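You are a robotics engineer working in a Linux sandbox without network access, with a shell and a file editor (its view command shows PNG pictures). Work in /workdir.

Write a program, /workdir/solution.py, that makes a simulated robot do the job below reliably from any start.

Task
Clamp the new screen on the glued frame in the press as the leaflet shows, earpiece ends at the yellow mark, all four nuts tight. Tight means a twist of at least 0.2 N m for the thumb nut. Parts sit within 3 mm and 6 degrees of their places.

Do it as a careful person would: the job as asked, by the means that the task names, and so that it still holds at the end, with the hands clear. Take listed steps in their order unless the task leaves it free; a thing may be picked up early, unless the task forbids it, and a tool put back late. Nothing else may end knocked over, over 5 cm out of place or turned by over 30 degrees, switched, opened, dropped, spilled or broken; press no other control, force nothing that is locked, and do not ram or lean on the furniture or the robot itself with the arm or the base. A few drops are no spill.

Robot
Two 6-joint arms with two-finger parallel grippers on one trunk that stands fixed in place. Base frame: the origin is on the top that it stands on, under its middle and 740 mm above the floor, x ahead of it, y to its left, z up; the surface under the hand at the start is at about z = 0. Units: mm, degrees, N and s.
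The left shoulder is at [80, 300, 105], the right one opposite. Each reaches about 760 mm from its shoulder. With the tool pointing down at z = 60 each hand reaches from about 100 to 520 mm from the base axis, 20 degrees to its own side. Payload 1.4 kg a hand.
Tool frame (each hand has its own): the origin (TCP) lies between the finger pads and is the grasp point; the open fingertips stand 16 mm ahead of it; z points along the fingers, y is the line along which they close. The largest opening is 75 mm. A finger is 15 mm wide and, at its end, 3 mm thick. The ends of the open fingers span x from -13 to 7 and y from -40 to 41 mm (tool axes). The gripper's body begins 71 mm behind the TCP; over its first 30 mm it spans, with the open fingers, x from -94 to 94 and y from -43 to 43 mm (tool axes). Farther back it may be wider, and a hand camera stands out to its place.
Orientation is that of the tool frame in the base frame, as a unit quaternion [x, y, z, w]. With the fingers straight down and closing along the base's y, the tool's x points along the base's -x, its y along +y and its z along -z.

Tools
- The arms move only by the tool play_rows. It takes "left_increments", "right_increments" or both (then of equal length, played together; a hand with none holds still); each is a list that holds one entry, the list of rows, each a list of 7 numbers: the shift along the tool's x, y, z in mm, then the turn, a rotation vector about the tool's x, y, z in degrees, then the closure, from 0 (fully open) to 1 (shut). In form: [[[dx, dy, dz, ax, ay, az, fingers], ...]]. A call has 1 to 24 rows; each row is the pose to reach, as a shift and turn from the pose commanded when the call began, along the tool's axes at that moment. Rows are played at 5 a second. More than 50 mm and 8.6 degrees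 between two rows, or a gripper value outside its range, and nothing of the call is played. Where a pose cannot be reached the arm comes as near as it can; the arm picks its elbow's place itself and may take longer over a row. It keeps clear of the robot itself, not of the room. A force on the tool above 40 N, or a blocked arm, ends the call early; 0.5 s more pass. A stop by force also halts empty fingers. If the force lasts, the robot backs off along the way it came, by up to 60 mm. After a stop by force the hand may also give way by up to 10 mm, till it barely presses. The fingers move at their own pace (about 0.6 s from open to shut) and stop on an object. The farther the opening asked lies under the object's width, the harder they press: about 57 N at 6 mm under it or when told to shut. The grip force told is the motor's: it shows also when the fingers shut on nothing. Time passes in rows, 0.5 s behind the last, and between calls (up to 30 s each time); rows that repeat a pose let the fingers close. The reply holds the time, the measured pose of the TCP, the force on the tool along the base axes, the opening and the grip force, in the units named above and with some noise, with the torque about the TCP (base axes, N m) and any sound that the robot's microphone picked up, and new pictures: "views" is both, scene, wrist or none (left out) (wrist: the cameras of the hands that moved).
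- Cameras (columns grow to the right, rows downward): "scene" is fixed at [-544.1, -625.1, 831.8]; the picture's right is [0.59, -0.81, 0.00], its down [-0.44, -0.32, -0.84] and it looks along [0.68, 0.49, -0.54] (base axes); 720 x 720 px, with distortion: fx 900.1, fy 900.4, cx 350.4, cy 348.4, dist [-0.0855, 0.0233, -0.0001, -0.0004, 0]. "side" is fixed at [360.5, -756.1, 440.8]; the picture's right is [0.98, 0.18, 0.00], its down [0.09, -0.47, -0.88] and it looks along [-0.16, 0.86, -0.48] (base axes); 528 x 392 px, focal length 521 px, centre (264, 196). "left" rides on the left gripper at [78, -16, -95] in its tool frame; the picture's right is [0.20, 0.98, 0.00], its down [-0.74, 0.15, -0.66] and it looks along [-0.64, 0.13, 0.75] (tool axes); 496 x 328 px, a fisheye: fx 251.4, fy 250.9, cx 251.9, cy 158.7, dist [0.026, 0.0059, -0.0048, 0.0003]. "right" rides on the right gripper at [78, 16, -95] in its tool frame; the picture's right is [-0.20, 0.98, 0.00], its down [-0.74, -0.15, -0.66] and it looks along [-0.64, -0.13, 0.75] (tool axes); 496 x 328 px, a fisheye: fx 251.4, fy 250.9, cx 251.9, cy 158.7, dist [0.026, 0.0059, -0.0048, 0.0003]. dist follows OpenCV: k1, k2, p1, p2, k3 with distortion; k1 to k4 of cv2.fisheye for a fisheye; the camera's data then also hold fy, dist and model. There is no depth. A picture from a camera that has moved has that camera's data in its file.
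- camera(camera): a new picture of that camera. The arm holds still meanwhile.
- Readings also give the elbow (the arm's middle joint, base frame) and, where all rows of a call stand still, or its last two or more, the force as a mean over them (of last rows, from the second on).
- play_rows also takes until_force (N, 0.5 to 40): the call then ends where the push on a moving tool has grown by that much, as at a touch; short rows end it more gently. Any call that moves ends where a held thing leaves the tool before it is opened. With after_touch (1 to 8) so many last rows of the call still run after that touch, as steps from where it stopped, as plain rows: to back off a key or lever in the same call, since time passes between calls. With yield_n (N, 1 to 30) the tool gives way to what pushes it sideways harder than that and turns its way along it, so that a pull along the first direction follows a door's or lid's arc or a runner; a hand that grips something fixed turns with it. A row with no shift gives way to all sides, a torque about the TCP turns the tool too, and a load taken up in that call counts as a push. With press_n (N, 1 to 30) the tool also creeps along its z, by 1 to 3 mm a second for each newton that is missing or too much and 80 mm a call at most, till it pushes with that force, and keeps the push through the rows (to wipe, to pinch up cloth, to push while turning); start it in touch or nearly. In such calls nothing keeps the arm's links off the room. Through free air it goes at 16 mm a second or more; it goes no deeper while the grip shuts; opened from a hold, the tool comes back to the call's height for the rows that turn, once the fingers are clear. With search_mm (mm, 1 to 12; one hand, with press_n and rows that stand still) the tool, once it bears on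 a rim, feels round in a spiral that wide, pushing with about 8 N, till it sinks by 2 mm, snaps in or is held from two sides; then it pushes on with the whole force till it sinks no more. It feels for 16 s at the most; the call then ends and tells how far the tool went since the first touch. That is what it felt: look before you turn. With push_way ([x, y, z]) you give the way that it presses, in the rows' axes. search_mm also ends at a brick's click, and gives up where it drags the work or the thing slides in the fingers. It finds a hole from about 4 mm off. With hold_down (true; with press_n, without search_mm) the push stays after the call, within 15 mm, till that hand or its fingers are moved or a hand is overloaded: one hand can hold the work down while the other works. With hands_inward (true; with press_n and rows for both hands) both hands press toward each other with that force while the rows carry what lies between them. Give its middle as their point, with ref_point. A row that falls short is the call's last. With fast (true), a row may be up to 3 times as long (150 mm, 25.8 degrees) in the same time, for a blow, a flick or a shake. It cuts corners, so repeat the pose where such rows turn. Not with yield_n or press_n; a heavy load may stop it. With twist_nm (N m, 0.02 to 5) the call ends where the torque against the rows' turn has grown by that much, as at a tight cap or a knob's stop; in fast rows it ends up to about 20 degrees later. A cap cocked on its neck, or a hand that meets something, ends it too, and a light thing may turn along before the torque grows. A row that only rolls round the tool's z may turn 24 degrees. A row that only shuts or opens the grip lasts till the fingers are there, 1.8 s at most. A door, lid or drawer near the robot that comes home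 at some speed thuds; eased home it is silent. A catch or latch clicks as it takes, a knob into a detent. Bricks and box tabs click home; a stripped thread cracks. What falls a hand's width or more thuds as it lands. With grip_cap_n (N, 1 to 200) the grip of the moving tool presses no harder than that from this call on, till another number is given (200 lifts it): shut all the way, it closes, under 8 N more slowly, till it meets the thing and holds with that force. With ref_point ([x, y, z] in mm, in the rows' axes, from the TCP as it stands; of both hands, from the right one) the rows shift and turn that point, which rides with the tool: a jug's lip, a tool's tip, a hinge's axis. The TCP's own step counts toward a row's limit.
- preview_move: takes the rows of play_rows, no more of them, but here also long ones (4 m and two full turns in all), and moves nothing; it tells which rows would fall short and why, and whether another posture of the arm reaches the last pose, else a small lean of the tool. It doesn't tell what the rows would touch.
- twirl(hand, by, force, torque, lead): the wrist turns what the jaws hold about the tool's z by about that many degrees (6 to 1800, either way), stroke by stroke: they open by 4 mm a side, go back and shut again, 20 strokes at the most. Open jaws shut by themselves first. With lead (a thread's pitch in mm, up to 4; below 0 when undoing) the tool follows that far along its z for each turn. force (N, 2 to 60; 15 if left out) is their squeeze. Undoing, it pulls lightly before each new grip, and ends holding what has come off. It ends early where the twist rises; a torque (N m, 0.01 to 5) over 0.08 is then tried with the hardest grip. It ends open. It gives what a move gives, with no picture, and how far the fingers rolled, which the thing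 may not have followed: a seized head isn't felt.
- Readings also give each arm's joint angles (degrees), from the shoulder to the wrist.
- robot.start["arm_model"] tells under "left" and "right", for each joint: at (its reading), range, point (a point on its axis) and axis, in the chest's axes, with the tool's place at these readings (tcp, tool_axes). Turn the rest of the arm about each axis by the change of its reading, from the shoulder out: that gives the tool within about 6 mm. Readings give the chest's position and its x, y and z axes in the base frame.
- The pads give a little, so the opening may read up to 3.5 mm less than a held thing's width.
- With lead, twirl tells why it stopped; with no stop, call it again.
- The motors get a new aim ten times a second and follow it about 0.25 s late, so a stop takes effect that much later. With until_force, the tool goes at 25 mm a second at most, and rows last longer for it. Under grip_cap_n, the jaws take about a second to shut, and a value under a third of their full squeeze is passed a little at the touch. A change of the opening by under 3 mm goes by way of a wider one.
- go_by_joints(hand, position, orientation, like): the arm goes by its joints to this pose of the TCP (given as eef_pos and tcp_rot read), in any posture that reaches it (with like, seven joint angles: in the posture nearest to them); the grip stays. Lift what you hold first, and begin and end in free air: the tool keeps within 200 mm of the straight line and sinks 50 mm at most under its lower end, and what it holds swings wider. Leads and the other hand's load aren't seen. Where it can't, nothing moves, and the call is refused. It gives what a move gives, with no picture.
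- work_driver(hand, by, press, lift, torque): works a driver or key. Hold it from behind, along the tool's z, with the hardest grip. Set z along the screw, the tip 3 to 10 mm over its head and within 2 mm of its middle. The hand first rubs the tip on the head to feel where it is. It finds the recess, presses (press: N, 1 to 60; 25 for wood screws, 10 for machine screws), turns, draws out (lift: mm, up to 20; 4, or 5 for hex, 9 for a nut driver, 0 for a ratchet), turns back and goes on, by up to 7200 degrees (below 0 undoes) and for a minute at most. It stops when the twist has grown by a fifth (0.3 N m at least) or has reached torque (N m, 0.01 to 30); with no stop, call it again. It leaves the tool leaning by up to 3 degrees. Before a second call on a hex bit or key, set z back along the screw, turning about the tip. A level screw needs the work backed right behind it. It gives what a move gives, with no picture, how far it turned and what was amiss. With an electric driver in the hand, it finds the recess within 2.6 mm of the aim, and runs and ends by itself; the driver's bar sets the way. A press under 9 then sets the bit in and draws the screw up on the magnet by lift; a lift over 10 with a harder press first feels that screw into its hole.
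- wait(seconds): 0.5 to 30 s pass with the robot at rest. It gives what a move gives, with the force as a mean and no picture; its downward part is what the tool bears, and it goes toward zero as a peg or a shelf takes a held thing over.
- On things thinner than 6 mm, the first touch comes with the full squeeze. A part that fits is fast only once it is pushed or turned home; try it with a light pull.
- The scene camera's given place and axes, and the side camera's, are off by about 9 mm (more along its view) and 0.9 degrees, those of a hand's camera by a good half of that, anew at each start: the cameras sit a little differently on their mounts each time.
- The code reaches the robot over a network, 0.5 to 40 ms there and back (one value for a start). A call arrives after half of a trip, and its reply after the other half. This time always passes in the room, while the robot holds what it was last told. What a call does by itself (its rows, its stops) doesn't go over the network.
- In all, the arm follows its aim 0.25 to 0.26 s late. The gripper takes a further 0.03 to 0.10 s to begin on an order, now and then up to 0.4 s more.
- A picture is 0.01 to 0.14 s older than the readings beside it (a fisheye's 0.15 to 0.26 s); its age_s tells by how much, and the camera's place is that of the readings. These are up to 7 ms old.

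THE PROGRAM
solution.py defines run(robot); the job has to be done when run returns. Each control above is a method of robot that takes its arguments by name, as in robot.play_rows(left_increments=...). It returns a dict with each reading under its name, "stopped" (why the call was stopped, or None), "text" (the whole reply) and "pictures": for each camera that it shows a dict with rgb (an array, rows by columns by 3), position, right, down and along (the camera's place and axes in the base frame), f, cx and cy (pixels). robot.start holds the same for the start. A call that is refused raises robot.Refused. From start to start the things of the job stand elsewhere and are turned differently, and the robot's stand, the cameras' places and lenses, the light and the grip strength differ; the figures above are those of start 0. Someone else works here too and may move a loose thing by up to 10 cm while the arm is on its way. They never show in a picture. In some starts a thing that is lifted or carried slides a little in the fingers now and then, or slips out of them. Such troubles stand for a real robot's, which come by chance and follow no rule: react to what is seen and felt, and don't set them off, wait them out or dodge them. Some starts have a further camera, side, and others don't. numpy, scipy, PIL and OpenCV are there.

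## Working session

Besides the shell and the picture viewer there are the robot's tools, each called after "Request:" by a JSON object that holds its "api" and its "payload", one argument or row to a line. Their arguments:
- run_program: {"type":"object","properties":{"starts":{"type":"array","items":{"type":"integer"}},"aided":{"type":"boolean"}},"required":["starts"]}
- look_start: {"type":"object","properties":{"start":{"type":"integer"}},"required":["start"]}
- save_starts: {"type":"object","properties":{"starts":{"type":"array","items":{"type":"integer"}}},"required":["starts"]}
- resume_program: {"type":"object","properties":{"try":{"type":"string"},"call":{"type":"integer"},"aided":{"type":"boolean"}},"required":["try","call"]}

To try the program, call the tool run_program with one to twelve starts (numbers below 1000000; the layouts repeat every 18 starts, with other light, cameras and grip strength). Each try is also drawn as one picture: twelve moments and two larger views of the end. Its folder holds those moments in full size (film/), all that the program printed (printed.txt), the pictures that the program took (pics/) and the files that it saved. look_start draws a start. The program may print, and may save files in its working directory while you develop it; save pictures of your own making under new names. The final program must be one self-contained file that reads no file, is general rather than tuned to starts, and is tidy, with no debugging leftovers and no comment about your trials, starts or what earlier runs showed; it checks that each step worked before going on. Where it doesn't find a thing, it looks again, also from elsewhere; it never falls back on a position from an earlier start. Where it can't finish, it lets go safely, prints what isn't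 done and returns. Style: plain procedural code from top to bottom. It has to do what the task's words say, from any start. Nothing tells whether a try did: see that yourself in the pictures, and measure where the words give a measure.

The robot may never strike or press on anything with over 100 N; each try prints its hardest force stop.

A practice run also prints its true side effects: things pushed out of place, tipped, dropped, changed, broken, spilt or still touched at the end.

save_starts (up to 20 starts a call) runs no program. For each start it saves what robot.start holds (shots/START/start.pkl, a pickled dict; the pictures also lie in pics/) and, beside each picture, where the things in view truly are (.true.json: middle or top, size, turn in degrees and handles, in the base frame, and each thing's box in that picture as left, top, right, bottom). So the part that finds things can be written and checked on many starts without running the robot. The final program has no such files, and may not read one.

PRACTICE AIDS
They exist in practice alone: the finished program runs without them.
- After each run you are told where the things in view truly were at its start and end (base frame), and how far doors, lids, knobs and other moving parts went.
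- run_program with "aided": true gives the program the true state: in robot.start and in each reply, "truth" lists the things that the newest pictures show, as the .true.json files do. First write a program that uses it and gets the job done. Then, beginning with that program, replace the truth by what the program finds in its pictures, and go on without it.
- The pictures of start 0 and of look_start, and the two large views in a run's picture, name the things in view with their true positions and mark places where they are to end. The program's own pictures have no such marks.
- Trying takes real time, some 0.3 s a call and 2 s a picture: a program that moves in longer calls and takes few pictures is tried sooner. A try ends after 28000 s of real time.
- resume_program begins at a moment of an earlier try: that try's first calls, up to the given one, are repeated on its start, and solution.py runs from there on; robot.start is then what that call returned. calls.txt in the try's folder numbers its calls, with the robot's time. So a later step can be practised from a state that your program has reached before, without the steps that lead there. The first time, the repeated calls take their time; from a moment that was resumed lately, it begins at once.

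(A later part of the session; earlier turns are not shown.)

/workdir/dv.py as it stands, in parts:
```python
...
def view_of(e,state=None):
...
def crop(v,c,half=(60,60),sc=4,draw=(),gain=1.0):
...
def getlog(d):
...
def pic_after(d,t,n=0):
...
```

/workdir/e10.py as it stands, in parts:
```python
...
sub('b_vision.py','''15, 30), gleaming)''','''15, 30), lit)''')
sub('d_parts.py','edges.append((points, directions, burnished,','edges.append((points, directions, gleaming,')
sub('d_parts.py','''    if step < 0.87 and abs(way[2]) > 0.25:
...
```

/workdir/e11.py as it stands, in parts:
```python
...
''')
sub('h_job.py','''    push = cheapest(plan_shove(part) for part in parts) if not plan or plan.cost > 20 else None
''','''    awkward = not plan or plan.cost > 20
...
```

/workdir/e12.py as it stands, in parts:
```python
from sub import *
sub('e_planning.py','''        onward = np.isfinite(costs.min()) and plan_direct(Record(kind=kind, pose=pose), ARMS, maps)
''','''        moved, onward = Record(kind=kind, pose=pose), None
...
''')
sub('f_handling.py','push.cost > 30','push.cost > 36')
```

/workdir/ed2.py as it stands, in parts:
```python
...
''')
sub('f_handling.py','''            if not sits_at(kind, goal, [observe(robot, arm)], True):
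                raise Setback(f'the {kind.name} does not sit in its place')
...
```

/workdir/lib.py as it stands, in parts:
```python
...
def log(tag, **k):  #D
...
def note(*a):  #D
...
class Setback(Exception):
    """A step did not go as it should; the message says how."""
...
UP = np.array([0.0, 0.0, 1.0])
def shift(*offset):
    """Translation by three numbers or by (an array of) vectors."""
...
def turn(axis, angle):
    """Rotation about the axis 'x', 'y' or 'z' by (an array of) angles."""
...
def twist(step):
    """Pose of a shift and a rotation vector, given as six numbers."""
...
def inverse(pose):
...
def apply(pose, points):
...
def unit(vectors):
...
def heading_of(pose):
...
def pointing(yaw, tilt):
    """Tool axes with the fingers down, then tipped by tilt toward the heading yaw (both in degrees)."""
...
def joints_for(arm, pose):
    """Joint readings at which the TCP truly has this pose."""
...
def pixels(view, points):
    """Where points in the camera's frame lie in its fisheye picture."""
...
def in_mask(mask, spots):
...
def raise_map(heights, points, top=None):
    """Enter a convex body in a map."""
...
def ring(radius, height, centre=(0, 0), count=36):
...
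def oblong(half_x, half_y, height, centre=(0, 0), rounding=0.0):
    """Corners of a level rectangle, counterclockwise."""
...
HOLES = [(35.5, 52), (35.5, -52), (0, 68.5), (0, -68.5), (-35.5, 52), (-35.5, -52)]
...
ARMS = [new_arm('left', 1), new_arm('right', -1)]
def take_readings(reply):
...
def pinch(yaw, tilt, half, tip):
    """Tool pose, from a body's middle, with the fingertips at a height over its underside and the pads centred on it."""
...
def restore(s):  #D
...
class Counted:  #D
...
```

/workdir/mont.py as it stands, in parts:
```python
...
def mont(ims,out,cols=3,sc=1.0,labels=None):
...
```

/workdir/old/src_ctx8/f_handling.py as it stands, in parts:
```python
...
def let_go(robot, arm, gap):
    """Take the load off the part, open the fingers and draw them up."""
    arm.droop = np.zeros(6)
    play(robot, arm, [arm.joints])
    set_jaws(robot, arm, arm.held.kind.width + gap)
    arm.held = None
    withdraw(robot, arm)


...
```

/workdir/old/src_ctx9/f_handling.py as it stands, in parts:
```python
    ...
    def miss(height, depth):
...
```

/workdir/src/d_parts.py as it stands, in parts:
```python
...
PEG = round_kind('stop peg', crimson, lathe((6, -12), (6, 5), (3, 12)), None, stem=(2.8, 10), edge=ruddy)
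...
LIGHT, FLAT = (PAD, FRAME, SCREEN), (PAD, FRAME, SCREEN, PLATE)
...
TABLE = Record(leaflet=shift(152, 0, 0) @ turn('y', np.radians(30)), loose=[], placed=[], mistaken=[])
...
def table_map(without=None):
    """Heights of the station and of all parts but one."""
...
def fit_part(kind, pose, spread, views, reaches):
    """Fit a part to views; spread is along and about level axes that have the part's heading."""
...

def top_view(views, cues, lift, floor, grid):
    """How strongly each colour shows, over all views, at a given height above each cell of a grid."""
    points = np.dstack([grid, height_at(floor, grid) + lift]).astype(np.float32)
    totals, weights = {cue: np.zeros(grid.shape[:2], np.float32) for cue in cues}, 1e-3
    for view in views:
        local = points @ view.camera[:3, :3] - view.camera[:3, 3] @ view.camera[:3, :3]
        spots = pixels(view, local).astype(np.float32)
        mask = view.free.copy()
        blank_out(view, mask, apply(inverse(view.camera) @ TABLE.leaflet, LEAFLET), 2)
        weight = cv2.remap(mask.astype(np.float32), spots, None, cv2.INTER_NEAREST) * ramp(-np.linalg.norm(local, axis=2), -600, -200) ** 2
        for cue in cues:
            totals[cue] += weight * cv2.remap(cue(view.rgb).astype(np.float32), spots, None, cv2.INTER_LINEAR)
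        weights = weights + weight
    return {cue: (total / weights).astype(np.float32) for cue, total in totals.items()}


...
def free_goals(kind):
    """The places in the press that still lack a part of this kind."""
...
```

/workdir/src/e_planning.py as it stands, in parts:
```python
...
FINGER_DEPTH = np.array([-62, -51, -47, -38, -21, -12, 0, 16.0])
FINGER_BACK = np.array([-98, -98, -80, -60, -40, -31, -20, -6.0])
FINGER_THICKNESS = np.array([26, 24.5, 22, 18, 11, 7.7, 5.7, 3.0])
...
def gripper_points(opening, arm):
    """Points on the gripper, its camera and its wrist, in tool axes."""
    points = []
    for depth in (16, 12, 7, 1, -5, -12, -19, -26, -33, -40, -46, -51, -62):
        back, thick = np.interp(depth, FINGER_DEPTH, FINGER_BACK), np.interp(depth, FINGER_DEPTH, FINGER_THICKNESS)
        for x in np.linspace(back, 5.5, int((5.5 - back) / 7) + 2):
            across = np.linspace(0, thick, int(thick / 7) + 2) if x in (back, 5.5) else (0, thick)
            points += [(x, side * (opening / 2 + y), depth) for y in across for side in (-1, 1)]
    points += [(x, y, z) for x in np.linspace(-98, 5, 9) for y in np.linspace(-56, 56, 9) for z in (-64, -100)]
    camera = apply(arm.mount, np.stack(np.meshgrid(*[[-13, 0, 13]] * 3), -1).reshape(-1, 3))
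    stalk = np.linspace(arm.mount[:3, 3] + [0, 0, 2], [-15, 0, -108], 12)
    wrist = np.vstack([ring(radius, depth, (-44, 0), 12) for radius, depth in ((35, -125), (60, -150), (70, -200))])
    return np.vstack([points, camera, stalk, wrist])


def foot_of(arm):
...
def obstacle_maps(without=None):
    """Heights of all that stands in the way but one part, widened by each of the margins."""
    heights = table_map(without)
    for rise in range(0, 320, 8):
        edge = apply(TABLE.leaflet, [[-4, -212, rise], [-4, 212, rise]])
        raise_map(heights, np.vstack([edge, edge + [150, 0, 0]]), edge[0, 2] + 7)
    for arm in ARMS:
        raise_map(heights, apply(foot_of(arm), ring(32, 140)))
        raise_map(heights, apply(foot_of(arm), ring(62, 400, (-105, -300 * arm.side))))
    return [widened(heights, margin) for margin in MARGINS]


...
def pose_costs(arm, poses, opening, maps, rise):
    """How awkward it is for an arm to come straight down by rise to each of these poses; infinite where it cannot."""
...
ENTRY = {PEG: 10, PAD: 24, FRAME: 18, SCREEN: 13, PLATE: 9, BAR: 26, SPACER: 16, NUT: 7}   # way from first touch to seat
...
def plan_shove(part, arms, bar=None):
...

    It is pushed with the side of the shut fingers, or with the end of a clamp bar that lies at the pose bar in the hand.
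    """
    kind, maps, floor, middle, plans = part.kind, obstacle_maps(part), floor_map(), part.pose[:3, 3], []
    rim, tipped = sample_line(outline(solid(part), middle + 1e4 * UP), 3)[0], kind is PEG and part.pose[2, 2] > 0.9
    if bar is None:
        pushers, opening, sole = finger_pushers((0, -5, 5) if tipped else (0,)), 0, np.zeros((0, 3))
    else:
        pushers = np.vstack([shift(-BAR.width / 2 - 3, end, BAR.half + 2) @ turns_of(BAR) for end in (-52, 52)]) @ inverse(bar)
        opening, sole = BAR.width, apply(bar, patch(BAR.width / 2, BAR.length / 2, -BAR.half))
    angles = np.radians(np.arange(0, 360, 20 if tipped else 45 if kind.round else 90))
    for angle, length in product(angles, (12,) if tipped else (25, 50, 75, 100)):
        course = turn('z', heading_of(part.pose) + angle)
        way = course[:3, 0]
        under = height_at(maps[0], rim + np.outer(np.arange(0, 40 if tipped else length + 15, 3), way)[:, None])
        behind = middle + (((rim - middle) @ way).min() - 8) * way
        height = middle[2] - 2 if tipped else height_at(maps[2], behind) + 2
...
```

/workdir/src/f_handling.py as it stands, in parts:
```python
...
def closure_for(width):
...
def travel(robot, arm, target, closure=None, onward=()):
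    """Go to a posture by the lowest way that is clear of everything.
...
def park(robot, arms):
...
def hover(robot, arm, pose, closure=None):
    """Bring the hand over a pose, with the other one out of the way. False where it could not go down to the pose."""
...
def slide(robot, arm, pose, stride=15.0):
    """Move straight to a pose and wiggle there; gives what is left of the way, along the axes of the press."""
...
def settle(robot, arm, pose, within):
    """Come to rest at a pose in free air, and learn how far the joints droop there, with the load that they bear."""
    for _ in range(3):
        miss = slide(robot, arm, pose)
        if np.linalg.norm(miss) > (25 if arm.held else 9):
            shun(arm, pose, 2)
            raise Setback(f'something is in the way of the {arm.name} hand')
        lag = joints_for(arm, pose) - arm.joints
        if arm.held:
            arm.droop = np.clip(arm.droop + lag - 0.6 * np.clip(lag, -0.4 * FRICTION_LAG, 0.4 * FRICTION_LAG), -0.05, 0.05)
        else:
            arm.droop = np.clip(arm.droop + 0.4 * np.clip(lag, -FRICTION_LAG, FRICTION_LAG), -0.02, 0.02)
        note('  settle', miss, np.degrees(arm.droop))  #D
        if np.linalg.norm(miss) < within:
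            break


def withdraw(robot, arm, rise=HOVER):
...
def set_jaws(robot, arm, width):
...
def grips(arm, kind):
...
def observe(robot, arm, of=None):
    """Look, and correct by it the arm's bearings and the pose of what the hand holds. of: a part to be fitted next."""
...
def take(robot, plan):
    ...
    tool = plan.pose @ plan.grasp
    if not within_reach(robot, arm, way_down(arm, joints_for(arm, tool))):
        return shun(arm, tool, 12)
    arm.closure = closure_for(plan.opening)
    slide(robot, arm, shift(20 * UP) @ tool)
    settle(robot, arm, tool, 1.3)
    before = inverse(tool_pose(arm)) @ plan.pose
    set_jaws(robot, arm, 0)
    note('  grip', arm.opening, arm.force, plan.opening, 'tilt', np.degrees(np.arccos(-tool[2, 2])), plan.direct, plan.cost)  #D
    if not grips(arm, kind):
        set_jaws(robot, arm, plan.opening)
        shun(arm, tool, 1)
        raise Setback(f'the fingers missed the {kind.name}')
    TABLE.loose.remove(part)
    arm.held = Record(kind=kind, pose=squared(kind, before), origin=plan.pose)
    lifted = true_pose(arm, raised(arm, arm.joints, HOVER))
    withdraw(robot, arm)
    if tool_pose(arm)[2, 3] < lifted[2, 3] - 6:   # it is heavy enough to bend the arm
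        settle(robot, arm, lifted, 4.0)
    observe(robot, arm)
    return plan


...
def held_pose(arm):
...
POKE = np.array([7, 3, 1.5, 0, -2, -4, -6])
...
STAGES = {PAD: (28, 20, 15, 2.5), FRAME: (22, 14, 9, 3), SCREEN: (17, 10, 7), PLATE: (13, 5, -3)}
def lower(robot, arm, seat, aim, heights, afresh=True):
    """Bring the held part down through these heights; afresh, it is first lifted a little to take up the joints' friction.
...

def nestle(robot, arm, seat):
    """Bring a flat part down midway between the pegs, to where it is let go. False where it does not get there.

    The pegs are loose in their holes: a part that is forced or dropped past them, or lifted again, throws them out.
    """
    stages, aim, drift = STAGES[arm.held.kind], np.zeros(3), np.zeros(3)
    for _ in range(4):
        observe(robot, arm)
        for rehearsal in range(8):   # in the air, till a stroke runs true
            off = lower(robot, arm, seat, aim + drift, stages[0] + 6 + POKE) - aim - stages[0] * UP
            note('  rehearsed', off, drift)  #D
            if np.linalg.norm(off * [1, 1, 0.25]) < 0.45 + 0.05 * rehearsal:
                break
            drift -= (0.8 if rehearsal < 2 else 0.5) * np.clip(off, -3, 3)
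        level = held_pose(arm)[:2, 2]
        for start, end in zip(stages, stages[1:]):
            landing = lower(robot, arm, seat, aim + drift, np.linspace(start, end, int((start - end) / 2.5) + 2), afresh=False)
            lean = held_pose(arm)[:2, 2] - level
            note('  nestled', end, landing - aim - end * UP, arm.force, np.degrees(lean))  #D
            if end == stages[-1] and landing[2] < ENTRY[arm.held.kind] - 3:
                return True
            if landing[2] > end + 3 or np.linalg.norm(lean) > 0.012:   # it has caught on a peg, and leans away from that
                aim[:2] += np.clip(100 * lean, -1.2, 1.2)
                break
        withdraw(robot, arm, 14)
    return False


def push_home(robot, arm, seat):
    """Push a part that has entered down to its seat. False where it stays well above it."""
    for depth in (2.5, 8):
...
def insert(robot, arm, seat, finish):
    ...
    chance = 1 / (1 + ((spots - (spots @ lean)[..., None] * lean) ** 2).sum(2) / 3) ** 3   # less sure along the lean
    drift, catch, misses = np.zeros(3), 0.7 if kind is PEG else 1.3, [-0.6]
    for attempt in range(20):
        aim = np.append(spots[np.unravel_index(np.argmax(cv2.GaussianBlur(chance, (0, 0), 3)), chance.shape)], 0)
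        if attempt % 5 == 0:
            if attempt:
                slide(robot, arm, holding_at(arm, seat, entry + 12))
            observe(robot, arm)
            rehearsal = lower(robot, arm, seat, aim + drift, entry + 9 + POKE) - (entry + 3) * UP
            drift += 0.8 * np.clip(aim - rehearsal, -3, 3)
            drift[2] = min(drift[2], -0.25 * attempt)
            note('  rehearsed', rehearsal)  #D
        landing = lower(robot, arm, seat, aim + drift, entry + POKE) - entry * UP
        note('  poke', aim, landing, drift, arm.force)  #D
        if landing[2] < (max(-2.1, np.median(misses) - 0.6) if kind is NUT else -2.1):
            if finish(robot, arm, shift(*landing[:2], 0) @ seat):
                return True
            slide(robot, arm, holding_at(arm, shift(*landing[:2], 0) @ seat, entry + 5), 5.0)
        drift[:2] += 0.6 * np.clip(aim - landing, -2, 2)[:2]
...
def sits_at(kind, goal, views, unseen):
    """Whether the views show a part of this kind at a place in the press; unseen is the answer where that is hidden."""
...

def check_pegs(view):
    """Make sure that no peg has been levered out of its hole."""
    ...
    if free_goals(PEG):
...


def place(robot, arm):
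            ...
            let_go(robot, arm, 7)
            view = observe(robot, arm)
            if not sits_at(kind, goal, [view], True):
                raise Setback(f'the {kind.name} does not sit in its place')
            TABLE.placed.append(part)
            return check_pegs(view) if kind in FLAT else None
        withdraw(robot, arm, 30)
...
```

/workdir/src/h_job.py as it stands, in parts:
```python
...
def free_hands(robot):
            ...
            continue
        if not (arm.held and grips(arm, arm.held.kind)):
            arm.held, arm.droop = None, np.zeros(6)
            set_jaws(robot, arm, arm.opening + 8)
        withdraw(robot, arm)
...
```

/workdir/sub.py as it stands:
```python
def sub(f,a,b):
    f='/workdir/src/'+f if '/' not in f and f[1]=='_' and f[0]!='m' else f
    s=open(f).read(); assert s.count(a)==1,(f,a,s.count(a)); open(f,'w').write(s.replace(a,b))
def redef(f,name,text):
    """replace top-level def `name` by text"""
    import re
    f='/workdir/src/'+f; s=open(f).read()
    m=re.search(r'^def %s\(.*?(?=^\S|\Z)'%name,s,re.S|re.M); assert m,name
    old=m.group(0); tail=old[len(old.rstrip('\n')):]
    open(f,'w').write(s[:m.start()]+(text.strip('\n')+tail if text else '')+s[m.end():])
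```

```bash
cd /workdir && cp -r src old/src_ctx11 && cat > ed7.py <<'E'
from sub import *
sub('e_planning.py','''    """Points on the gripper, its camera and its wrist, in tool axes."""
    points = []''','''    """Points on the gripper, its camera and its wrist, in tool axes. Fingers that are nearly shut count as one block."""
    points, inner = [], opening / 2 * (opening > 20)''')
sub('e_planning.py','''        back, thick = np.interp(depth, FINGER_DEPTH, FINGER_BACK), np.interp(depth, FINGER_DEPTH, FINGER_THICKNESS)
        for x in np.linspace(back, 5.5, int((5.5 - back) / 7) + 2):
            across = np.linspace(0, thick, int(thick / 7) + 2) if x in (back, 5.5) else (0, thick)
            points += [(x, side * (opening / 2 + y), depth) for y in across for side in (-1, 1)]''',
'''        back, outer = np.interp(depth, FINGER_DEPTH, FINGER_BACK), opening / 2 + np.interp(depth, FINGER_DEPTH, FINGER_THICKNESS)
        for x in np.linspace(back, 5.5, int((5.5 - back) / 7) + 2):
            across = np.linspace(inner, outer, int((outer - inner) / 7) + 2 if x in (back, 5.5) else 2)
            points += [(x, side * y, depth) for y in across for side in (-1, 1)]''')
sub('e_planning.py','''        raise_map(heights, apply(foot_of(arm), ring(32, 140)))
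''','''        raise_map(heights, apply(foot_of(arm), ring(32, 140)))
        raise_map(heights, apply(foot_of(arm), oblong(39, 109, 70, rounding=38)))
''')
sub('f_handling.py','''        if np.linalg.norm(miss) > (25 if arm.held else 9):''','''        if np.linalg.norm(miss) > (25 if arm.held else 9) or miss[2] < -9:''')
sub('h_job.py','''        if not (arm.held and grips(arm, arm.held.kind)):
            arm.held, arm.droop = None, np.zeros(6)
''','''        arm.droop = np.zeros(6)
        if not (arm.held and grips(arm, arm.held.kind)):
            arm.held = None
''')
redef('f_handling.py','nestle','''def nestle(robot, arm, seat):
    """Bring a flat part down midway between the pegs, to where it is let go. False where it does not get there.

    The pegs are loose in their holes: a part that is forced or dropped past them, or lifted again, throws them out.
    """
    stages, aim, drift, aligned = STAGES[arm.held.kind], np.zeros(3), np.zeros(3), seat
    for _ in range(4):
        for rehearsal in range(8):   # in the air, till a stroke runs true
            off = lower(robot, arm, aligned, aim + drift, stages[0] + 6 + POKE) - aim - stages[0] * UP
            askew = heading_of(inverse(seat) @ held_pose(arm))
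            note('  rehearsed', off, drift, np.degrees(askew))  #D
            if not rehearsal:   # only now is the play in the joints taken up as it will be in the stroke
                observe(robot, arm)
            elif np.linalg.norm([*off * [1, 1, 0.25], 60 * askew]) < 0.45 + 0.05 * rehearsal:
                break
            share = 0.8 if rehearsal < 2 else 0.5
            drift, aligned = drift - share * np.clip(off, -3, 3), aligned @ turn('z', -share * askew)
        level = held_pose(arm)[:2, 2]
        for start, end in zip(stages, stages[1:]):
            landing = lower(robot, arm, aligned, aim + drift, np.linspace(start, end, int((start - end) / 2.5) + 2), afresh=False)
            lean = held_pose(arm)[:2, 2] - level
            note('  nestled', end, landing - aim - end * UP, arm.force, np.degrees(lean))  #D
            if end == stages[-1] and landing[2] < ENTRY[arm.held.kind] - 3:
                return True
            if landing[2] > end + 3 or np.linalg.norm(lean) > 0.012:   # it has caught on a peg, and leans away from that
                aim[:2] += np.clip(100 * lean, -1.2, 1.2)
                break
        withdraw(robot, arm, 14)
    return False
''')
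sub('f_handling.py','''            observe(robot, arm)
            rehearsal = lower(robot, arm, seat, aim + drift, entry + 9 + POKE) - (entry + 3) * UP
''','''            rehearsal = lower(robot, arm, seat, aim + drift, entry + 9 + POKE) - (entry + 3) * UP
            observe(robot, arm)
''')
E
python ed7.py && python build.py && cat t113.py && OMP_NUM_THREADS=1 python t113.py 2>&1 | tail -20; cat > t119.py <<'E'
from dv import *
for d,t in (('030_start20',511),('030_start68',1244),('030_start20',578)):
    e=pic_after(d,t); arm,v=view_of(e); maps=obstacle_maps()
    for yaw,tilt,x,z in product((-25,0,25),(0,10,20),(45,),(110,)):
        pose=turn('z',np.radians(yaw))@shift(x,0,z)@pointing(0,tilt)
        c=pose_costs(arm,pose[None],75,maps,10)[0]
        px=pixels(v,apply(inverse(pose@arm.mount),[[*h,48] for h in HOLES]))
        print(d,arm.name,yaw,tilt,round(c,1),in_mask(v.free,px).astype(int),px[:,1].round(),(pose@arm.mount)[:3,3].round())
E
OMP_NUM_THREADS=1 python t119.py
```

```text
from t55 import *
import lib,time
lib.note=print
for d,c in (('023_start14',185),('023_start32',203)):
    st(d,c); part=[p for p in TABLE.loose if p.kind is PEG][0]; lib.TRACE=1
    picks = [cheapest(plan_direct(bar, [arm], obstacle_maps(bar)) for bar in TABLE.loose if bar.kind is BAR) for arm in ARMS]
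    for pick in picks:
        print(pick and (pick.arm.name,pick.cost,pick.grasp[:3,3],tl(pick.grasp)))
        if pick:
            t=time.time(); p=plan_shove(part,[pick.arm],inverse(pick.grasp)); print(p and (p.way,p.cost,p.start[:3,3]),time.time()-t)
[ 0.2  -0.98  0.  ] 12 [inf] None
[ 0.52 -0.85  0.  ] 12 [5.56] ('right', np.float64(24.630388982914248))
[ 0.78 -0.62  0.  ] 12 [inf] None
[ 0.95 -0.32  0.  ] 12 [inf] None
(array([ 0.52, -0.85,  0.  ]), np.float64(39.6506237979452), array([-193.8 , -206.69,   40.55])) 0.18640828132629395
('right', np.float64(13.718328936797615), array([-0.  , 10.49, 13.71]), 28)
[1.   0.02 0.  ] 12 [inf] None
[0.93 0.36 0.  ] 12 [inf] None
[0.75 0.66 0.  ] 12 [inf] None
[0.48 0.88 0.  ] 12 [inf] None
[0.15 0.99 0.  ] 12 [inf] None
[-0.2   0.98  0.  ] 12 [26.2] ('right', np.float64(22.402208603517103))
[-0.52  0.85  0.  ] 12 [inf] None
[-0.78  0.62  0.  ] 12 [inf] None
[-0.15 -0.99  0.  ] 12 [2.7] None
[ 0.2  -0.98  0.  ] 12 [5.75] None
[ 0.52 -0.85  0.  ] 12 [20.81] ('right', np.float64(24.630388982914248))
[ 0.78 -0.62  0.  ] 12 [inf] None
[ 0.95 -0.32  0.  ] 12 [inf] None
(array([ 0.52, -0.85,  0.  ]), np.float64(47.27326178495762), array([-193.89, -206.75,   40.71])) 0.4437906742095947
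030_start20 left -25 0 inf [1 1 1 1 0 0] [ 67.  95.  14.  57. -39.  -1.] [-34.   0. 209.]
030_start20 left -25 10 2.7 [1 1 1 1 0 0] [ 57.  81.   3.  44. -55. -16.] [-49.   7. 194.]
030_start20 left -25 20 0.5 [1 1 0 1 0 0] [ 48.  68.  -4.  31. -69. -29.] [-61.  12. 177.]
030_start20 left 0 0 inf [1 1 1 1 0 0] [ 94.  68.  56.  14.  -1. -40.] [-31. -14. 209.]
030_start20 left 0 10 2.3 [1 1 1 0 0 0] [ 83.  54.  46.   0. -13. -58.] [-47. -14. 194.]
030_start20 left 0 20 0.4 [1 1 1 0 0 0] [ 73.  41.  39. -12. -22. -75.] [-60. -14. 177.]
030_start20 left 25 0 inf [1 1 1 0 1 0] [111.  30.  90. -30.  40. -66.] [-22. -26. 209.]
030_start20 left 25 10 1.8 [1 1 1 0 1 0] [ 97.  17.  79. -47.  30. -87.] [-37. -33. 194.]
030_start20 left 25 20 0.4 [1 1 1 0 1 0] [  85.    4.   69.  -63.   22. -109.] [-49. -39. 177.]
030_start68 left -25 0 inf [1 1 1 1 0 1] [ 75. 102.  25.  65. -26.   9.] [-42.  -1. 212.]
030_start68 left -25 10 0.3 [1 1 1 1 0 0] [ 66.  89.  16.  53. -41.  -4.] [-57.   5. 196.]
030_start68 left -25 20 0.3 [1 1 1 1 0 0] [ 59.  76.   9.  41. -53. -16.] [-69.  11. 177.]
030_start68 left 0 0 inf [1 1 1 1 1 0] [102.  76.  65.  24.  11. -28.] [-38. -19. 212.]
030_start68 left 0 10 0.3 [1 1 1 1 0 0] [ 91.  63.  56.  11.   0. -45.] [-54. -19. 196.]
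030_start68 left 0 20 0.3 [1 1 1 0 0 0] [ 81.  51.  50.  -1.  -7. -60.] [-68. -19. 177.]
030_start68 left 25 0 0.7 [1 1 1 0 1 0] [117.  39.  97. -19.  50. -53.] [-26. -33. 212.]
030_start68 left 25 10 0.2 [1 1 1 0 1 0] [105.  27.  87. -35.  41. -73.] [-41. -40. 196.]
030_start68 left 25 20 0.2 [1 1 1 0 1 0] [ 93.  15.  79. -49.  34. -92.] [-53. -46. 177.]
030_start20 right -25 0 inf [1 1 0 1 0 1] [ 40. 119. -20.  98. -55.  50.] [-25.  35. 208.]
030_start20 right -25 10 inf [1 1 0 1 0 1] [ 27. 106. -36.  88. -76.  41.] [-39.  42. 192.]
030_start20 right -25 20 inf [1 1 0 1 0 1] [ 16.  94. -51.  79. -96.  34.] [-51.  47. 174.]
030_start20 right 0 0 inf [1 1 1 1 0 1] [ 77. 103.  24.  65. -29.  10.] [-37.  21. 208.]
030_start20 right 0 10 inf [1 1 1 1 0 0] [ 64.  92.  11.  57. -46.  -0.] [-53.  21. 192.]
030_start20 right 0 20 inf [1 1 0 1 0 0] [ 52.  82.  -1.  50. -63.  -7.] [-66.  21. 174.]
030_start20 right 25 0 inf [1 1 1 1 1 0] [104.  76.  66.  25.   9. -27.] [-43.   3. 208.]
030_start20 right 25 10 inf [1 1 1 1 0 0] [ 90.  67.  54.  15.  -5. -42.] [-57.  -3. 192.]
030_start20 right 25 20 inf [1 1 1 1 0 0] [ 77.  59.  42.   9. -17. -54.] [-69.  -9. 174.]
```

```bash
cd /workdir && python - <<'E'
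from sub import *
sub('e_planning.py',"for end in (-52, 52)])","for end in (-56, 56)])")
E
python build.py; sed -i "s/(('023_start14',185),('023_start32',203))/(('030_start14',203),('030_start68',209))/" t113.py; ls runs/030_start14/state_* runs/030_start68/state_* | tr '\n' ' '; grep -B1 -m1 "^rake" runs/030_start14/notes.txt runs/030_start68/notes.txt runs/030_start32/notes.txt runs/030_start50/notes.txt | cut -c1-150
```

```text
runs/030_start14/state_103.pkl runs/030_start14/state_130.pkl runs/030_start14/state_155.pkl runs/030_start14/state_180.pkl runs/030_start14/state_188.pkl runs/030_start14/state_219.pkl runs/030_start14/state_279.pkl runs/030_start14/state_321.pkl runs/030_start14/state_336.pkl runs/030_start14/state_357.pkl runs/030_start14/state_466.pkl runs/030_start14/state_472.pkl runs/030_start14/state_478.pkl runs/030_start14/state_484.pkl runs/030_start14/state_490.pkl runs/030_start14/state_54.pkl runs/030_start14/state_77.pkl runs/030_start68/state_109.pkl runs/030_start68/state_136.pkl runs/030_start68/state_160.pkl runs/030_start68/state_187.pkl runs/030_start68/state_195.pkl runs/030_start68/state_226.pkl runs/030_start68/state_287.pkl runs/030_start68/state_332.pkl runs/030_start68/state_348.pkl runs/030_start68/state_371.pkl runs/030_start68/state_488.pkl runs/030_start68/state_520.pkl runs/030_start68/state_54.pkl runs/030_start68/state_542.pkl runs/030_start68/state_566.pkl runs/030_start68/state_600.pkl runs/030_start68/state_80.pkl runs/030_start14/notes.txt-== call 188 t 354.8 08:02:51 cpu 66
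runs/030_start14/notes.txt:rake stop peg [-233.35 -261.18   22.  ] ('left', array([11.25, -4.17,  0.  ]), (23.76411766565939))
--
runs/030_start68/notes.txt-== call 195 t 378.2 08:03:38 cpu 66
runs/030_start68/notes.txt:rake stop peg [-233.58 -261.16   22.  ] ('left', array([11.23, -4.23,  0.  ]), (23.790039284378622))
--
runs/030_start32/notes.txt-== call 190 t 361.0 08:03:37 cpu 71
runs/030_start32/notes.txt:rake stop peg [-233.76 -261.17   22.  ] ('left', array([11.22, -4.26,  0.  ]), (24.81176573778099))
--
runs/030_start50/notes.txt-== call 204 t 373.5 08:04:15 cpu 85
runs/030_start50/notes.txt:rake stop peg [-233.37 -261.08   22.  ] ('left', array([11.29, -4.07,  0.  ]), (23.826641617559645))
```

```bash
cd /workdir && sed -i "s/(('030_start14',203),('030_start68',209))/(('030_start14',188),('030_start68',195),('030_start32',190),('030_start50',204))/" t113.py; OMP_NUM_THREADS=1 python t113.py 2>&1 | grep -v "inf\] None"; sed -n '/^def elbow_room/,/^def pose_costs/p' src/e_planning.py | head -3; cat t55.py | head -30
```

```text
('left', np.float64(0.8151308641975308), array([ -0.  , -11.55,  13.86]), 14)
[-0.76  0.65  0.  ] 12 [2.76] None
[ 0.49 -0.87  0.  ] 12 [2.49] ('right', np.float64(25.762486164158023))
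[ 0.76 -0.65  0.  ] 12 [3.08] ('right', np.float64(15.367581306988523))
(array([ 0.76, -0.65,  0.  ]), np.float64(29.147210749645836), array([-209.41, -192.9 ,   40.86])) 0.3876049518585205
('right', np.float64(13.687464976960745), array([-0.  , 10.49, 13.71]), 28)
[-0.18 -0.98  0.  ] 12 [2.88] None
None 0.16689562797546387
('left', np.float64(0.8151308641975308), array([ -0.  , -11.55,  13.86]), 14)
[-0.76  0.65  0.  ] 12 [2.81] None
[ 0.49 -0.87  0.  ] 12 [2.51] ('right', np.float64(25.963036501744437))
[ 0.76 -0.65  0.  ] 12 [2.08] ('right', np.float64(15.477151820918095))
(array([ 0.76, -0.65,  0.  ]), np.float64(28.75729299477935), array([-209.25, -193.01,   40.86])) 0.37843775749206543
('right', np.float64(13.74434676411427), array([-0.  , 10.49, 13.71]), 28)
[-0.19 -0.98  0.  ] 12 [0.88] None
None 0.1692066192626953
('left', np.float64(0.7591308641975307), array([ -0.  , -10.59,  13.55]), 7)
[ 0.49 -0.87  0.  ] 12 [4.15] ('right', np.float64(26.025725214923412))
[ 0.76 -0.65  0.  ] 12 [3.3] ('right', np.float64(15.517180687957453))
(array([ 0.76, -0.65,  0.  ]), np.float64(29.40521327737045), array([-209.88, -193.81,   40.55])) 0.30936598777770996
('right', np.float64(13.719437631957835), array([-0.  , 10.49, 13.71]), 28)
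[-0.19 -0.98  0.  ] 12 [1.05] None
None 0.17038488388061523
('left', np.float64(0.8151308641975308), array([ -0.  , -11.55,  13.86]), 14)
[-0.77  0.64  0.  ] 12 [2.63] None
[ 0.5  -0.86  0.  ] 12 [2.4] ('right', np.float64(24.758972132595076))
[ 0.77 -0.64  0.  ] 12 [3.08] ('right', np.float64(14.784593919799974))
(array([ 0.77, -0.64,  0.  ]), np.float64(28.56272458131984), array([-210.01, -192.6 ,   40.86])) 0.3920423984527588
('right', np.float64(16.20123097616479), array([-0.  , 11.39, 17.21]), 28)
[-0.18  0.98  0.  ] 12 [23.] ('right', np.float64(19.886091182944487))
[-0.17 -0.99  0.  ] 12 [2.88] None
[ 0.18 -0.98  0.  ] 12 [3.4] None
[ 0.5  -0.86  0.  ] 12 [15.49] ('right', np.float64(24.758972132595076))
(array([-0.18,  0.98,  0.  ]), np.float64(43.62743393095438), array([-162.46, -274.76,   44.21])) 0.4486677646636963
def elbow_room(arm, joints, opening):
    """How much nearer the robot would let a gripper come to the arms' feet, the upper arms and the camera pole."""
    balls = np.array([[x, side * (opening / 2 + y), z, radius] for x, y, z, radius in ((-6, -3, -9, 46), (-12, 1, -62, 58)) for side in (-1, 1)]
from dv import *
def tl(G): return round(np.degrees(np.arctan2(G[0,2]*np.sign(G[1,1]) if abs(G[1,1])>.5 else -G[1,2]*np.sign(G[0,1]),-G[2,2])))
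def why(p,arms=ARMS,top=4,direct=True):
    maps=obstacle_maps(p); print('part',p.kind.name,p.pose[:3,3],'axis',p.pose[:3,2],'feet',[foot_of(a)[:2,3].round() for a in ARMS])
    for arm in arms:
        res=[]; pts=gripper_points(min(75,p.kind.width+20),arm); rem=ramp(np.linalg.norm(pts-[0,0,10],axis=1),15,90)
        for poses,G,price,sq in grasps(p):
            if direct and not sq: continue
            T=poses@G; room=np.minimum(joint_room(joints_for(arm,T)),joint_room(joints_for(arm,shift(20*UP)@T))+1); c=pose_costs(arm,T,min(75,p.kind.width+20),maps,20)
            k=np.argmin(np.where(np.isfinite(c),c,1000-room)); t=T[k]
            if room[k]<-0.4: continue
            pl=apply(t,pts); gap=pl[:,2]-height_at(maps[0],pl)-3*rem; j=gap.argmin()
            s=best_seat(arm,p.kind,inverse(squared(p.kind,inverse(G))),maps)[0]
            res.append((min(c[k],50-min(gap[j],0))+min(s,60)+price,arm.name,'Gtilt',tl(G),'tilt',round(np.degrees(np.arccos(-t[2,2]))),'room',round(room[k],1),'gap',round(gap[j],1),pts[j].round(),'pick',round(c[k],1),'seat',round(s,1),'elbow',elbow_room(arm,joints_for(arm,t[None]),min(75,p.kind.width+20)).round()))
        res.sort(key=lambda r:r[0])
        for r in res[:top]: print('  ',*r[1:])
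def st(d,c):
    restore(pickle.load(open(f'runs/{d}/state_{c}.pkl','rb')))
if __name__=='__main__':
    for d,c in (('015_start9',58),('015_start9',225),('015_start17',183)):
        st(d,c); p=min([p for p in TABLE.loose if p.kind is PEG],key=lambda p:abs(p.pose[2,2])); why(p)
```

```bash
cd /workdir && cat > ed7.py <<'E'
from sub import *
redef('f_handling.py','check_pegs','''def pegs_askew(robot, arm):
    """Look at the pegs from two sides. Gives those that lean, each with how far its tip is off; raises where one is gone."""
    outward, views, askew = -foot_of(arm)[:2, 3], [], []
    for yaw in np.degrees(np.arctan2(outward[1], outward[0])) + np.array([-35, 35]):
        if travel(robot, arm, joints_for(arm, shift(115 * UP) @ pointing(yaw, 18)), 0):
            views.append(observe(robot, arm))
    for peg in [part for part in TABLE.placed if part.kind is PEG]:
        tip = peg_tip(peg, views)
        if tip is None:
            TABLE.placed.remove(peg)
        elif np.linalg.norm(tip) > 3:
            askew.append((peg, tip))
    if free_goals(PEG):
        raise Setback('a stop peg has come out of its hole')
    return askew


def straighten(robot, peg, tip):
    """Set a peg that is jammed askew in its hole upright, by closing the fingers loosely round its tip."""
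    maps = obstacle_maps(peg)
    poses = peg.pose @ shift(9 * UP) @ np.array([pinch(yaw, tilt, 3, 0) for yaw, tilt in product(range(0, 360, 10), (0, 12, 24))])
    costs = np.array([pose_costs(arm, poses, 34, maps, 20) - 10 * (poses[:, :2, 1] @ unit(tip[:2])) ** 2 for arm in ARMS])
    side, way = np.unravel_index(np.argmin(costs), costs.shape)
    arm, pose = ARMS[side], poses[way]
    note('straighten', peg.pose[:2, 3], tip, arm.name, costs.min(), pose[:3, 1])  #D
    if np.isfinite(costs.min()) and hover(robot, arm, pose, closure_for(34)):
        observe(robot, arm)
        slide(robot, arm, shift(20 * UP) @ pose)
        settle(robot, arm, pose, 1.0)
        for width in (10, 20):
            set_jaws(robot, arm, width)
        withdraw(robot, arm)


def check_pegs(robot, arm):
    """Make sure that a flat part has left all pegs standing in their holes."""
    for _ in range(3):
        askew = pegs_askew(robot, arm)
        if not askew:
            return
        for peg, tip in askew:
            straighten(robot, peg, tip)
        park(robot, [other for other in ARMS if other is not arm])
    print('A stop peg may stand askew.')
''')
sub('f_handling.py','return check_pegs(view) if kind in FLAT else None','return check_pegs(robot, arm) if kind in LIGHT else None')
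sub('f_handling.py','''            view = observe(robot, arm)
            if not sits_at(kind, goal, [view], True):''','''            if not sits_at(kind, goal, [observe(robot, arm)], True):''')
sub('d_parts.py','''def top_view(''','''def peg_tip(peg, views):
    """How far the tip of a peg in the press is from where it should be; None where the views show no peg there."""
    for view in views:
        view.heights = table_map(peg)
    foot = peg.pose @ shift(-PEG.half * UP)
    guesses = [foot] + [foot @ twist([0, 0, 4, *lean]) for lean in ring(0.25, 0, count=6)]
    fits = [fit_part(PEG, guess @ shift(PEG.half * UP), [1, 1, 1.5, 0.08, 0.08, 0.01], views, (5, 3, 2, 2)) for guess in guesses]
    fit = max(fits, key=lambda fit: fit.score + 0.1 * (fit is fits[0]))
    tip = apply(fit.pose, [PEG.half * UP])[0] - apply(peg.pose, [PEG.half * UP])[0]
    note('  peg', peg.pose[:2, 3], tip, fit.score, fit.sighted, fit.colour, fits[0].score, np.degrees(np.arccos(fit.pose[2, 2])))  #D
    if fit.sighted < 20:
        return np.zeros(3)
    return tip if fit.score > 0.4 and fit.colour > 0.4 else None


def top_view(''')
E
python ed7.py && cat > m_peg.py <<'E'
def run(robot):
    import traceback
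    robot = Counted(robot); log('start', truth=robot.start.get('truth'))
    restore(STATE); take_readings(robot.start)
    try:
        check_pegs(robot, ARMS[0])
    except Exception: print(traceback.format_exc()[-600:])
E
python build.py m_peg.py runs/030_start20/state_271.pkl && python names.py
```

```text
unused ['prepare', 'assemble', 'run']
```

Request:
{"api": "resume_program", "payload": {
  "try": "030_start20",
  "call": 271,
  "aided": true
}}

```text
start 20: the program ran to its end; ended at 542 s after 22 calls; force stops 0; side effects: none; picture: runs/031_start20/film.png
truly, at the start (base frame, mm): bed pad middle [480.0, 305.0, 18.0], turned -90.0 degrees; glued frame middle [390.0, 305.0, 19.0], turned -90.0 degrees; new screen middle [300.0, 305.0, 17.0], turned -90.0 degrees; pressure plate middle [478.0, -115.0, 14.0], turned -90.0 degrees; stop peg middle [402.0, -275.0, 25.0], turned 153.0 degrees; stop peg middle [497.0, 144.0, 25.0], turned -36.0 degrees; stop peg middle [376.0, -171.0, 25.0], turned 6.0 degrees; stop peg middle [365.0, -346.0, 17.0], turned 24.0 degrees; stop peg middle [474.0, -278.0, 25.0], turned -171.0 degrees; stop peg middle [448.0, -241.0, 25.0], turned -113.0 degrees; clamp bar middle [178.0, 55.0, 5.0], turned -42.0 degrees; clamp bar middle [390.0, 455.0, 13.0], turned -90.0 degrees; nylon spacer middle [610.0, -146.0, 5.0], turned -148.0 degrees; nylon spacer middle [266.0, -222.0, 13.0], turned 52.0 degrees; nylon spacer middle [245.0, -46.0, 7.0], turned -91.0 degrees; nylon spacer middle [224.0, -86.0, 5.0], turned -142.0 degrees
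truly, at the end (base frame, mm): bed pad middle [390.0, 100.0, 27.0], turned 91.0 degrees; glued frame middle [389.0, 100.0, 34.0], turned -90.0 degrees; new screen middle [389.0, 101.0, 37.0], turned -90.0 degrees; pressure plate middle [478.0, -115.0, 14.0], turned -90.0 degrees; stop peg middle [426.0, 48.0, 31.0], turned 103.0 degrees; stop peg middle [390.0, 168.0, 31.0], turned -14.0 degrees; stop peg middle [354.0, 48.0, 31.0], turned 56.0 degrees; stop peg middle [390.0, 31.0, 31.0], turned -34.0 degrees; stop peg middle [425.0, 152.0, 31.0], turned -145.0 degrees; stop peg middle [354.0, 152.0, 31.0], turned -86.0 degrees; clamp bar middle [178.0, 55.0, 5.0], turned -42.0 degrees; clamp bar middle [390.0, 455.0, 13.0], turned -90.0 degrees; nylon spacer middle [610.0, -146.0, 5.0], turned -148.0 degrees; nylon spacer middle [266.0, -222.0, 13.0], turned 51.0 degrees; nylon spacer middle [245.0, -46.0, 7.0], turned -91.0 degrees; nylon spacer middle [224.0, -86.0, 5.0], turned -142.0 degrees
```

```bash
cd /workdir; cat runs/031_start20/notes.txt | cut -c1-180; cat > t116.py <<'E'
from dv import *
ims=[]
L,P=getlog('031_start20')
for e in P[:6]:
    arm,v=view_of(e)
    ims.append(crop(v,(248,110),(180,110),1,[(np.vstack([ring(3,48,h,8) for h in HOLES]),(0,255,0))]))
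mont(ims,'v/a.png',3,1.4)
E
OMP_NUM_THREADS=1 python t116.py
```

```text
  travel left 0.0 1
  bearings 153 156 [-0.34 -0.87  0.1 ] [-0.04  0.06  0.26]
  travel left 0.0 1
  bearings 179 181 [-0.18  0.44  0.57] [-0.13  0.02 -0.09]
  peg [  0.  -68.5] [ 0.48 -0.47  0.64] 0.91 89 1.0 0.91 1.7
  peg [ 0.  68.5] [0.32 0.6  0.07] 0.77 44 0.96 0.77 2.54
  peg [-35.5 -52. ] [ 0.09 -8.55  5.1 ] 0.88 84 1.0 0.51 15.69
  peg [ 35.5 -52. ] [0.58 0.28 0.56] 0.93 80 0.99 0.93 0.37
  peg [-35.5  52. ] [-0.22  0.44  0.07] 0.81 37 0.88 0.81 0.7
  peg [35.5 52. ] [ 0.7  -0.08 -0.09] 0.92 89 1.0 0.92 1.91
straighten [-35.5 -52. ] [ 0.09 -8.55  5.1 ] left -9.16 [0.17 0.98 0.  ]
  travel left 0.25 3
  bearings 224 227 [-0.47  0.71  0.94] [-0.09 -0.29 -0.19]
  settle [-0.99 -0.41  0.06] [-0.07 -0.01  0.02  0.03 -0.03  0.01]
  settle [ 0.05 -0.17 -0.38] [-0.05 -0.02  0.07 -0.03  0.01  0.  ]
  travel left 0.25 3
  bearings 148 152 [-0.46 -0.85  0.12] [-0.13  0.11  0.14]
  travel left 0.0 1
  bearings 180 182 [-0.08  0.02  0.46] [-0.13  0.1  -0.02]
  peg [  0.  -68.5] [ 0.4  -0.51  0.65] 0.9 89 1.0 0.9 1.59
  peg [ 0.  68.5] [0.26 0.53 0.04] 0.81 44 0.99 0.81 2.39
  peg [-35.5 -52. ] [-0.   -0.15  0.46] 0.78 81 0.89 0.78 0.73
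  peg [ 35.5 -52. ] [0.7  0.14 0.51] 0.91 79 0.96 0.91 1.06
  peg [-35.5  52. ] [-0.16  0.61  0.07] 0.83 38 0.84 0.83 1.54
  peg [35.5 52. ] [ 0.66 -0.03 -0.05] 0.94 88 1.0 0.94 1.76
```

View /workdir/v/a.png

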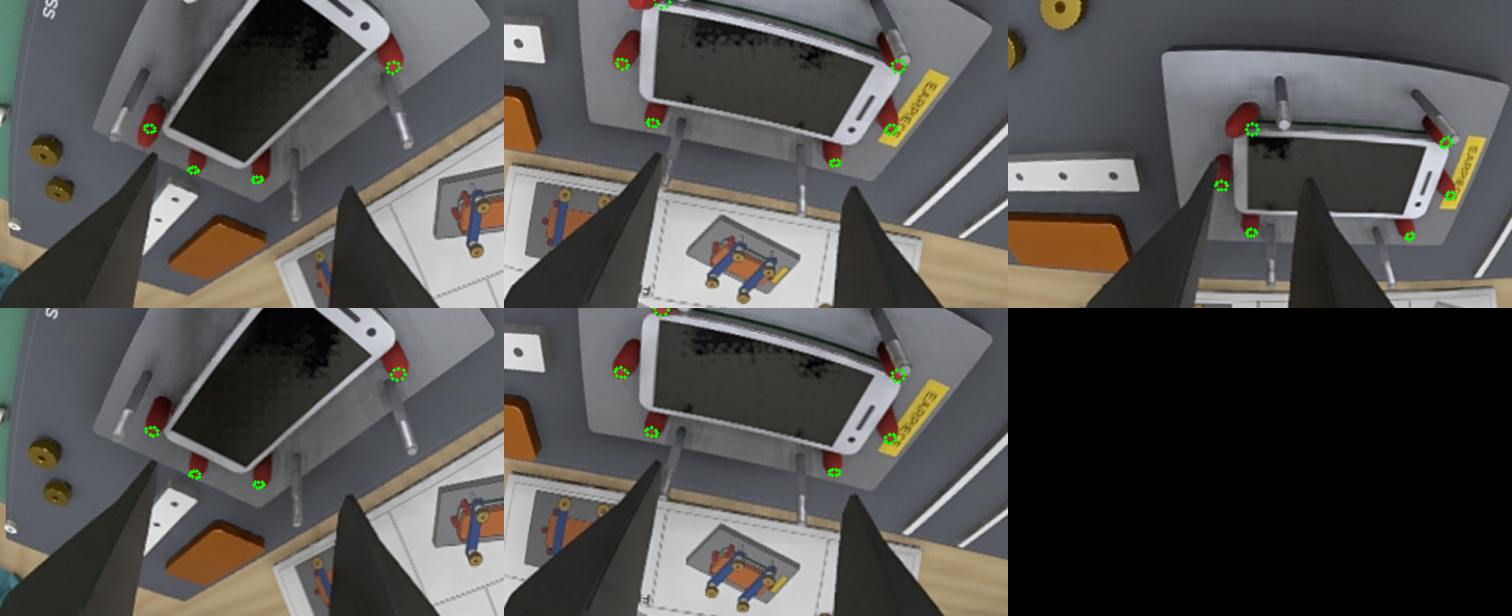

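```bash
cd /workdir && cat > ed7.py <<'E'
from sub import *
sub('f_handling.py','''    for yaw in np.degrees(np.arctan2(outward[1], outward[0])) + np.array([-35, 35]):
        if travel(robot, arm, joints_for(arm, shift(115 * UP) @ pointing(yaw, 18)), 0):''','''    for heading in np.arctan2(outward[1], outward[0]) + np.array([-0.6, 0.6]):
        if travel(robot, arm, joints_for(arm, turn('z', heading) @ shift(-15, 0, 115) @ pointing(0, 18)), 0):''')
sub('f_handling.py','np.linalg.norm(tip) > 3:','np.linalg.norm(tip) > 2.5:')
sub('f_handling.py',"np.degrees(np.arccos(-tool[2, 2])), plan.direct","np.degrees(np.arccos(min(1, -tool[2, 2]))), plan.direct")
E
python ed7.py && python build.py dev && python names.py
```

```text
UNDEFINED STATE run
unused []
```

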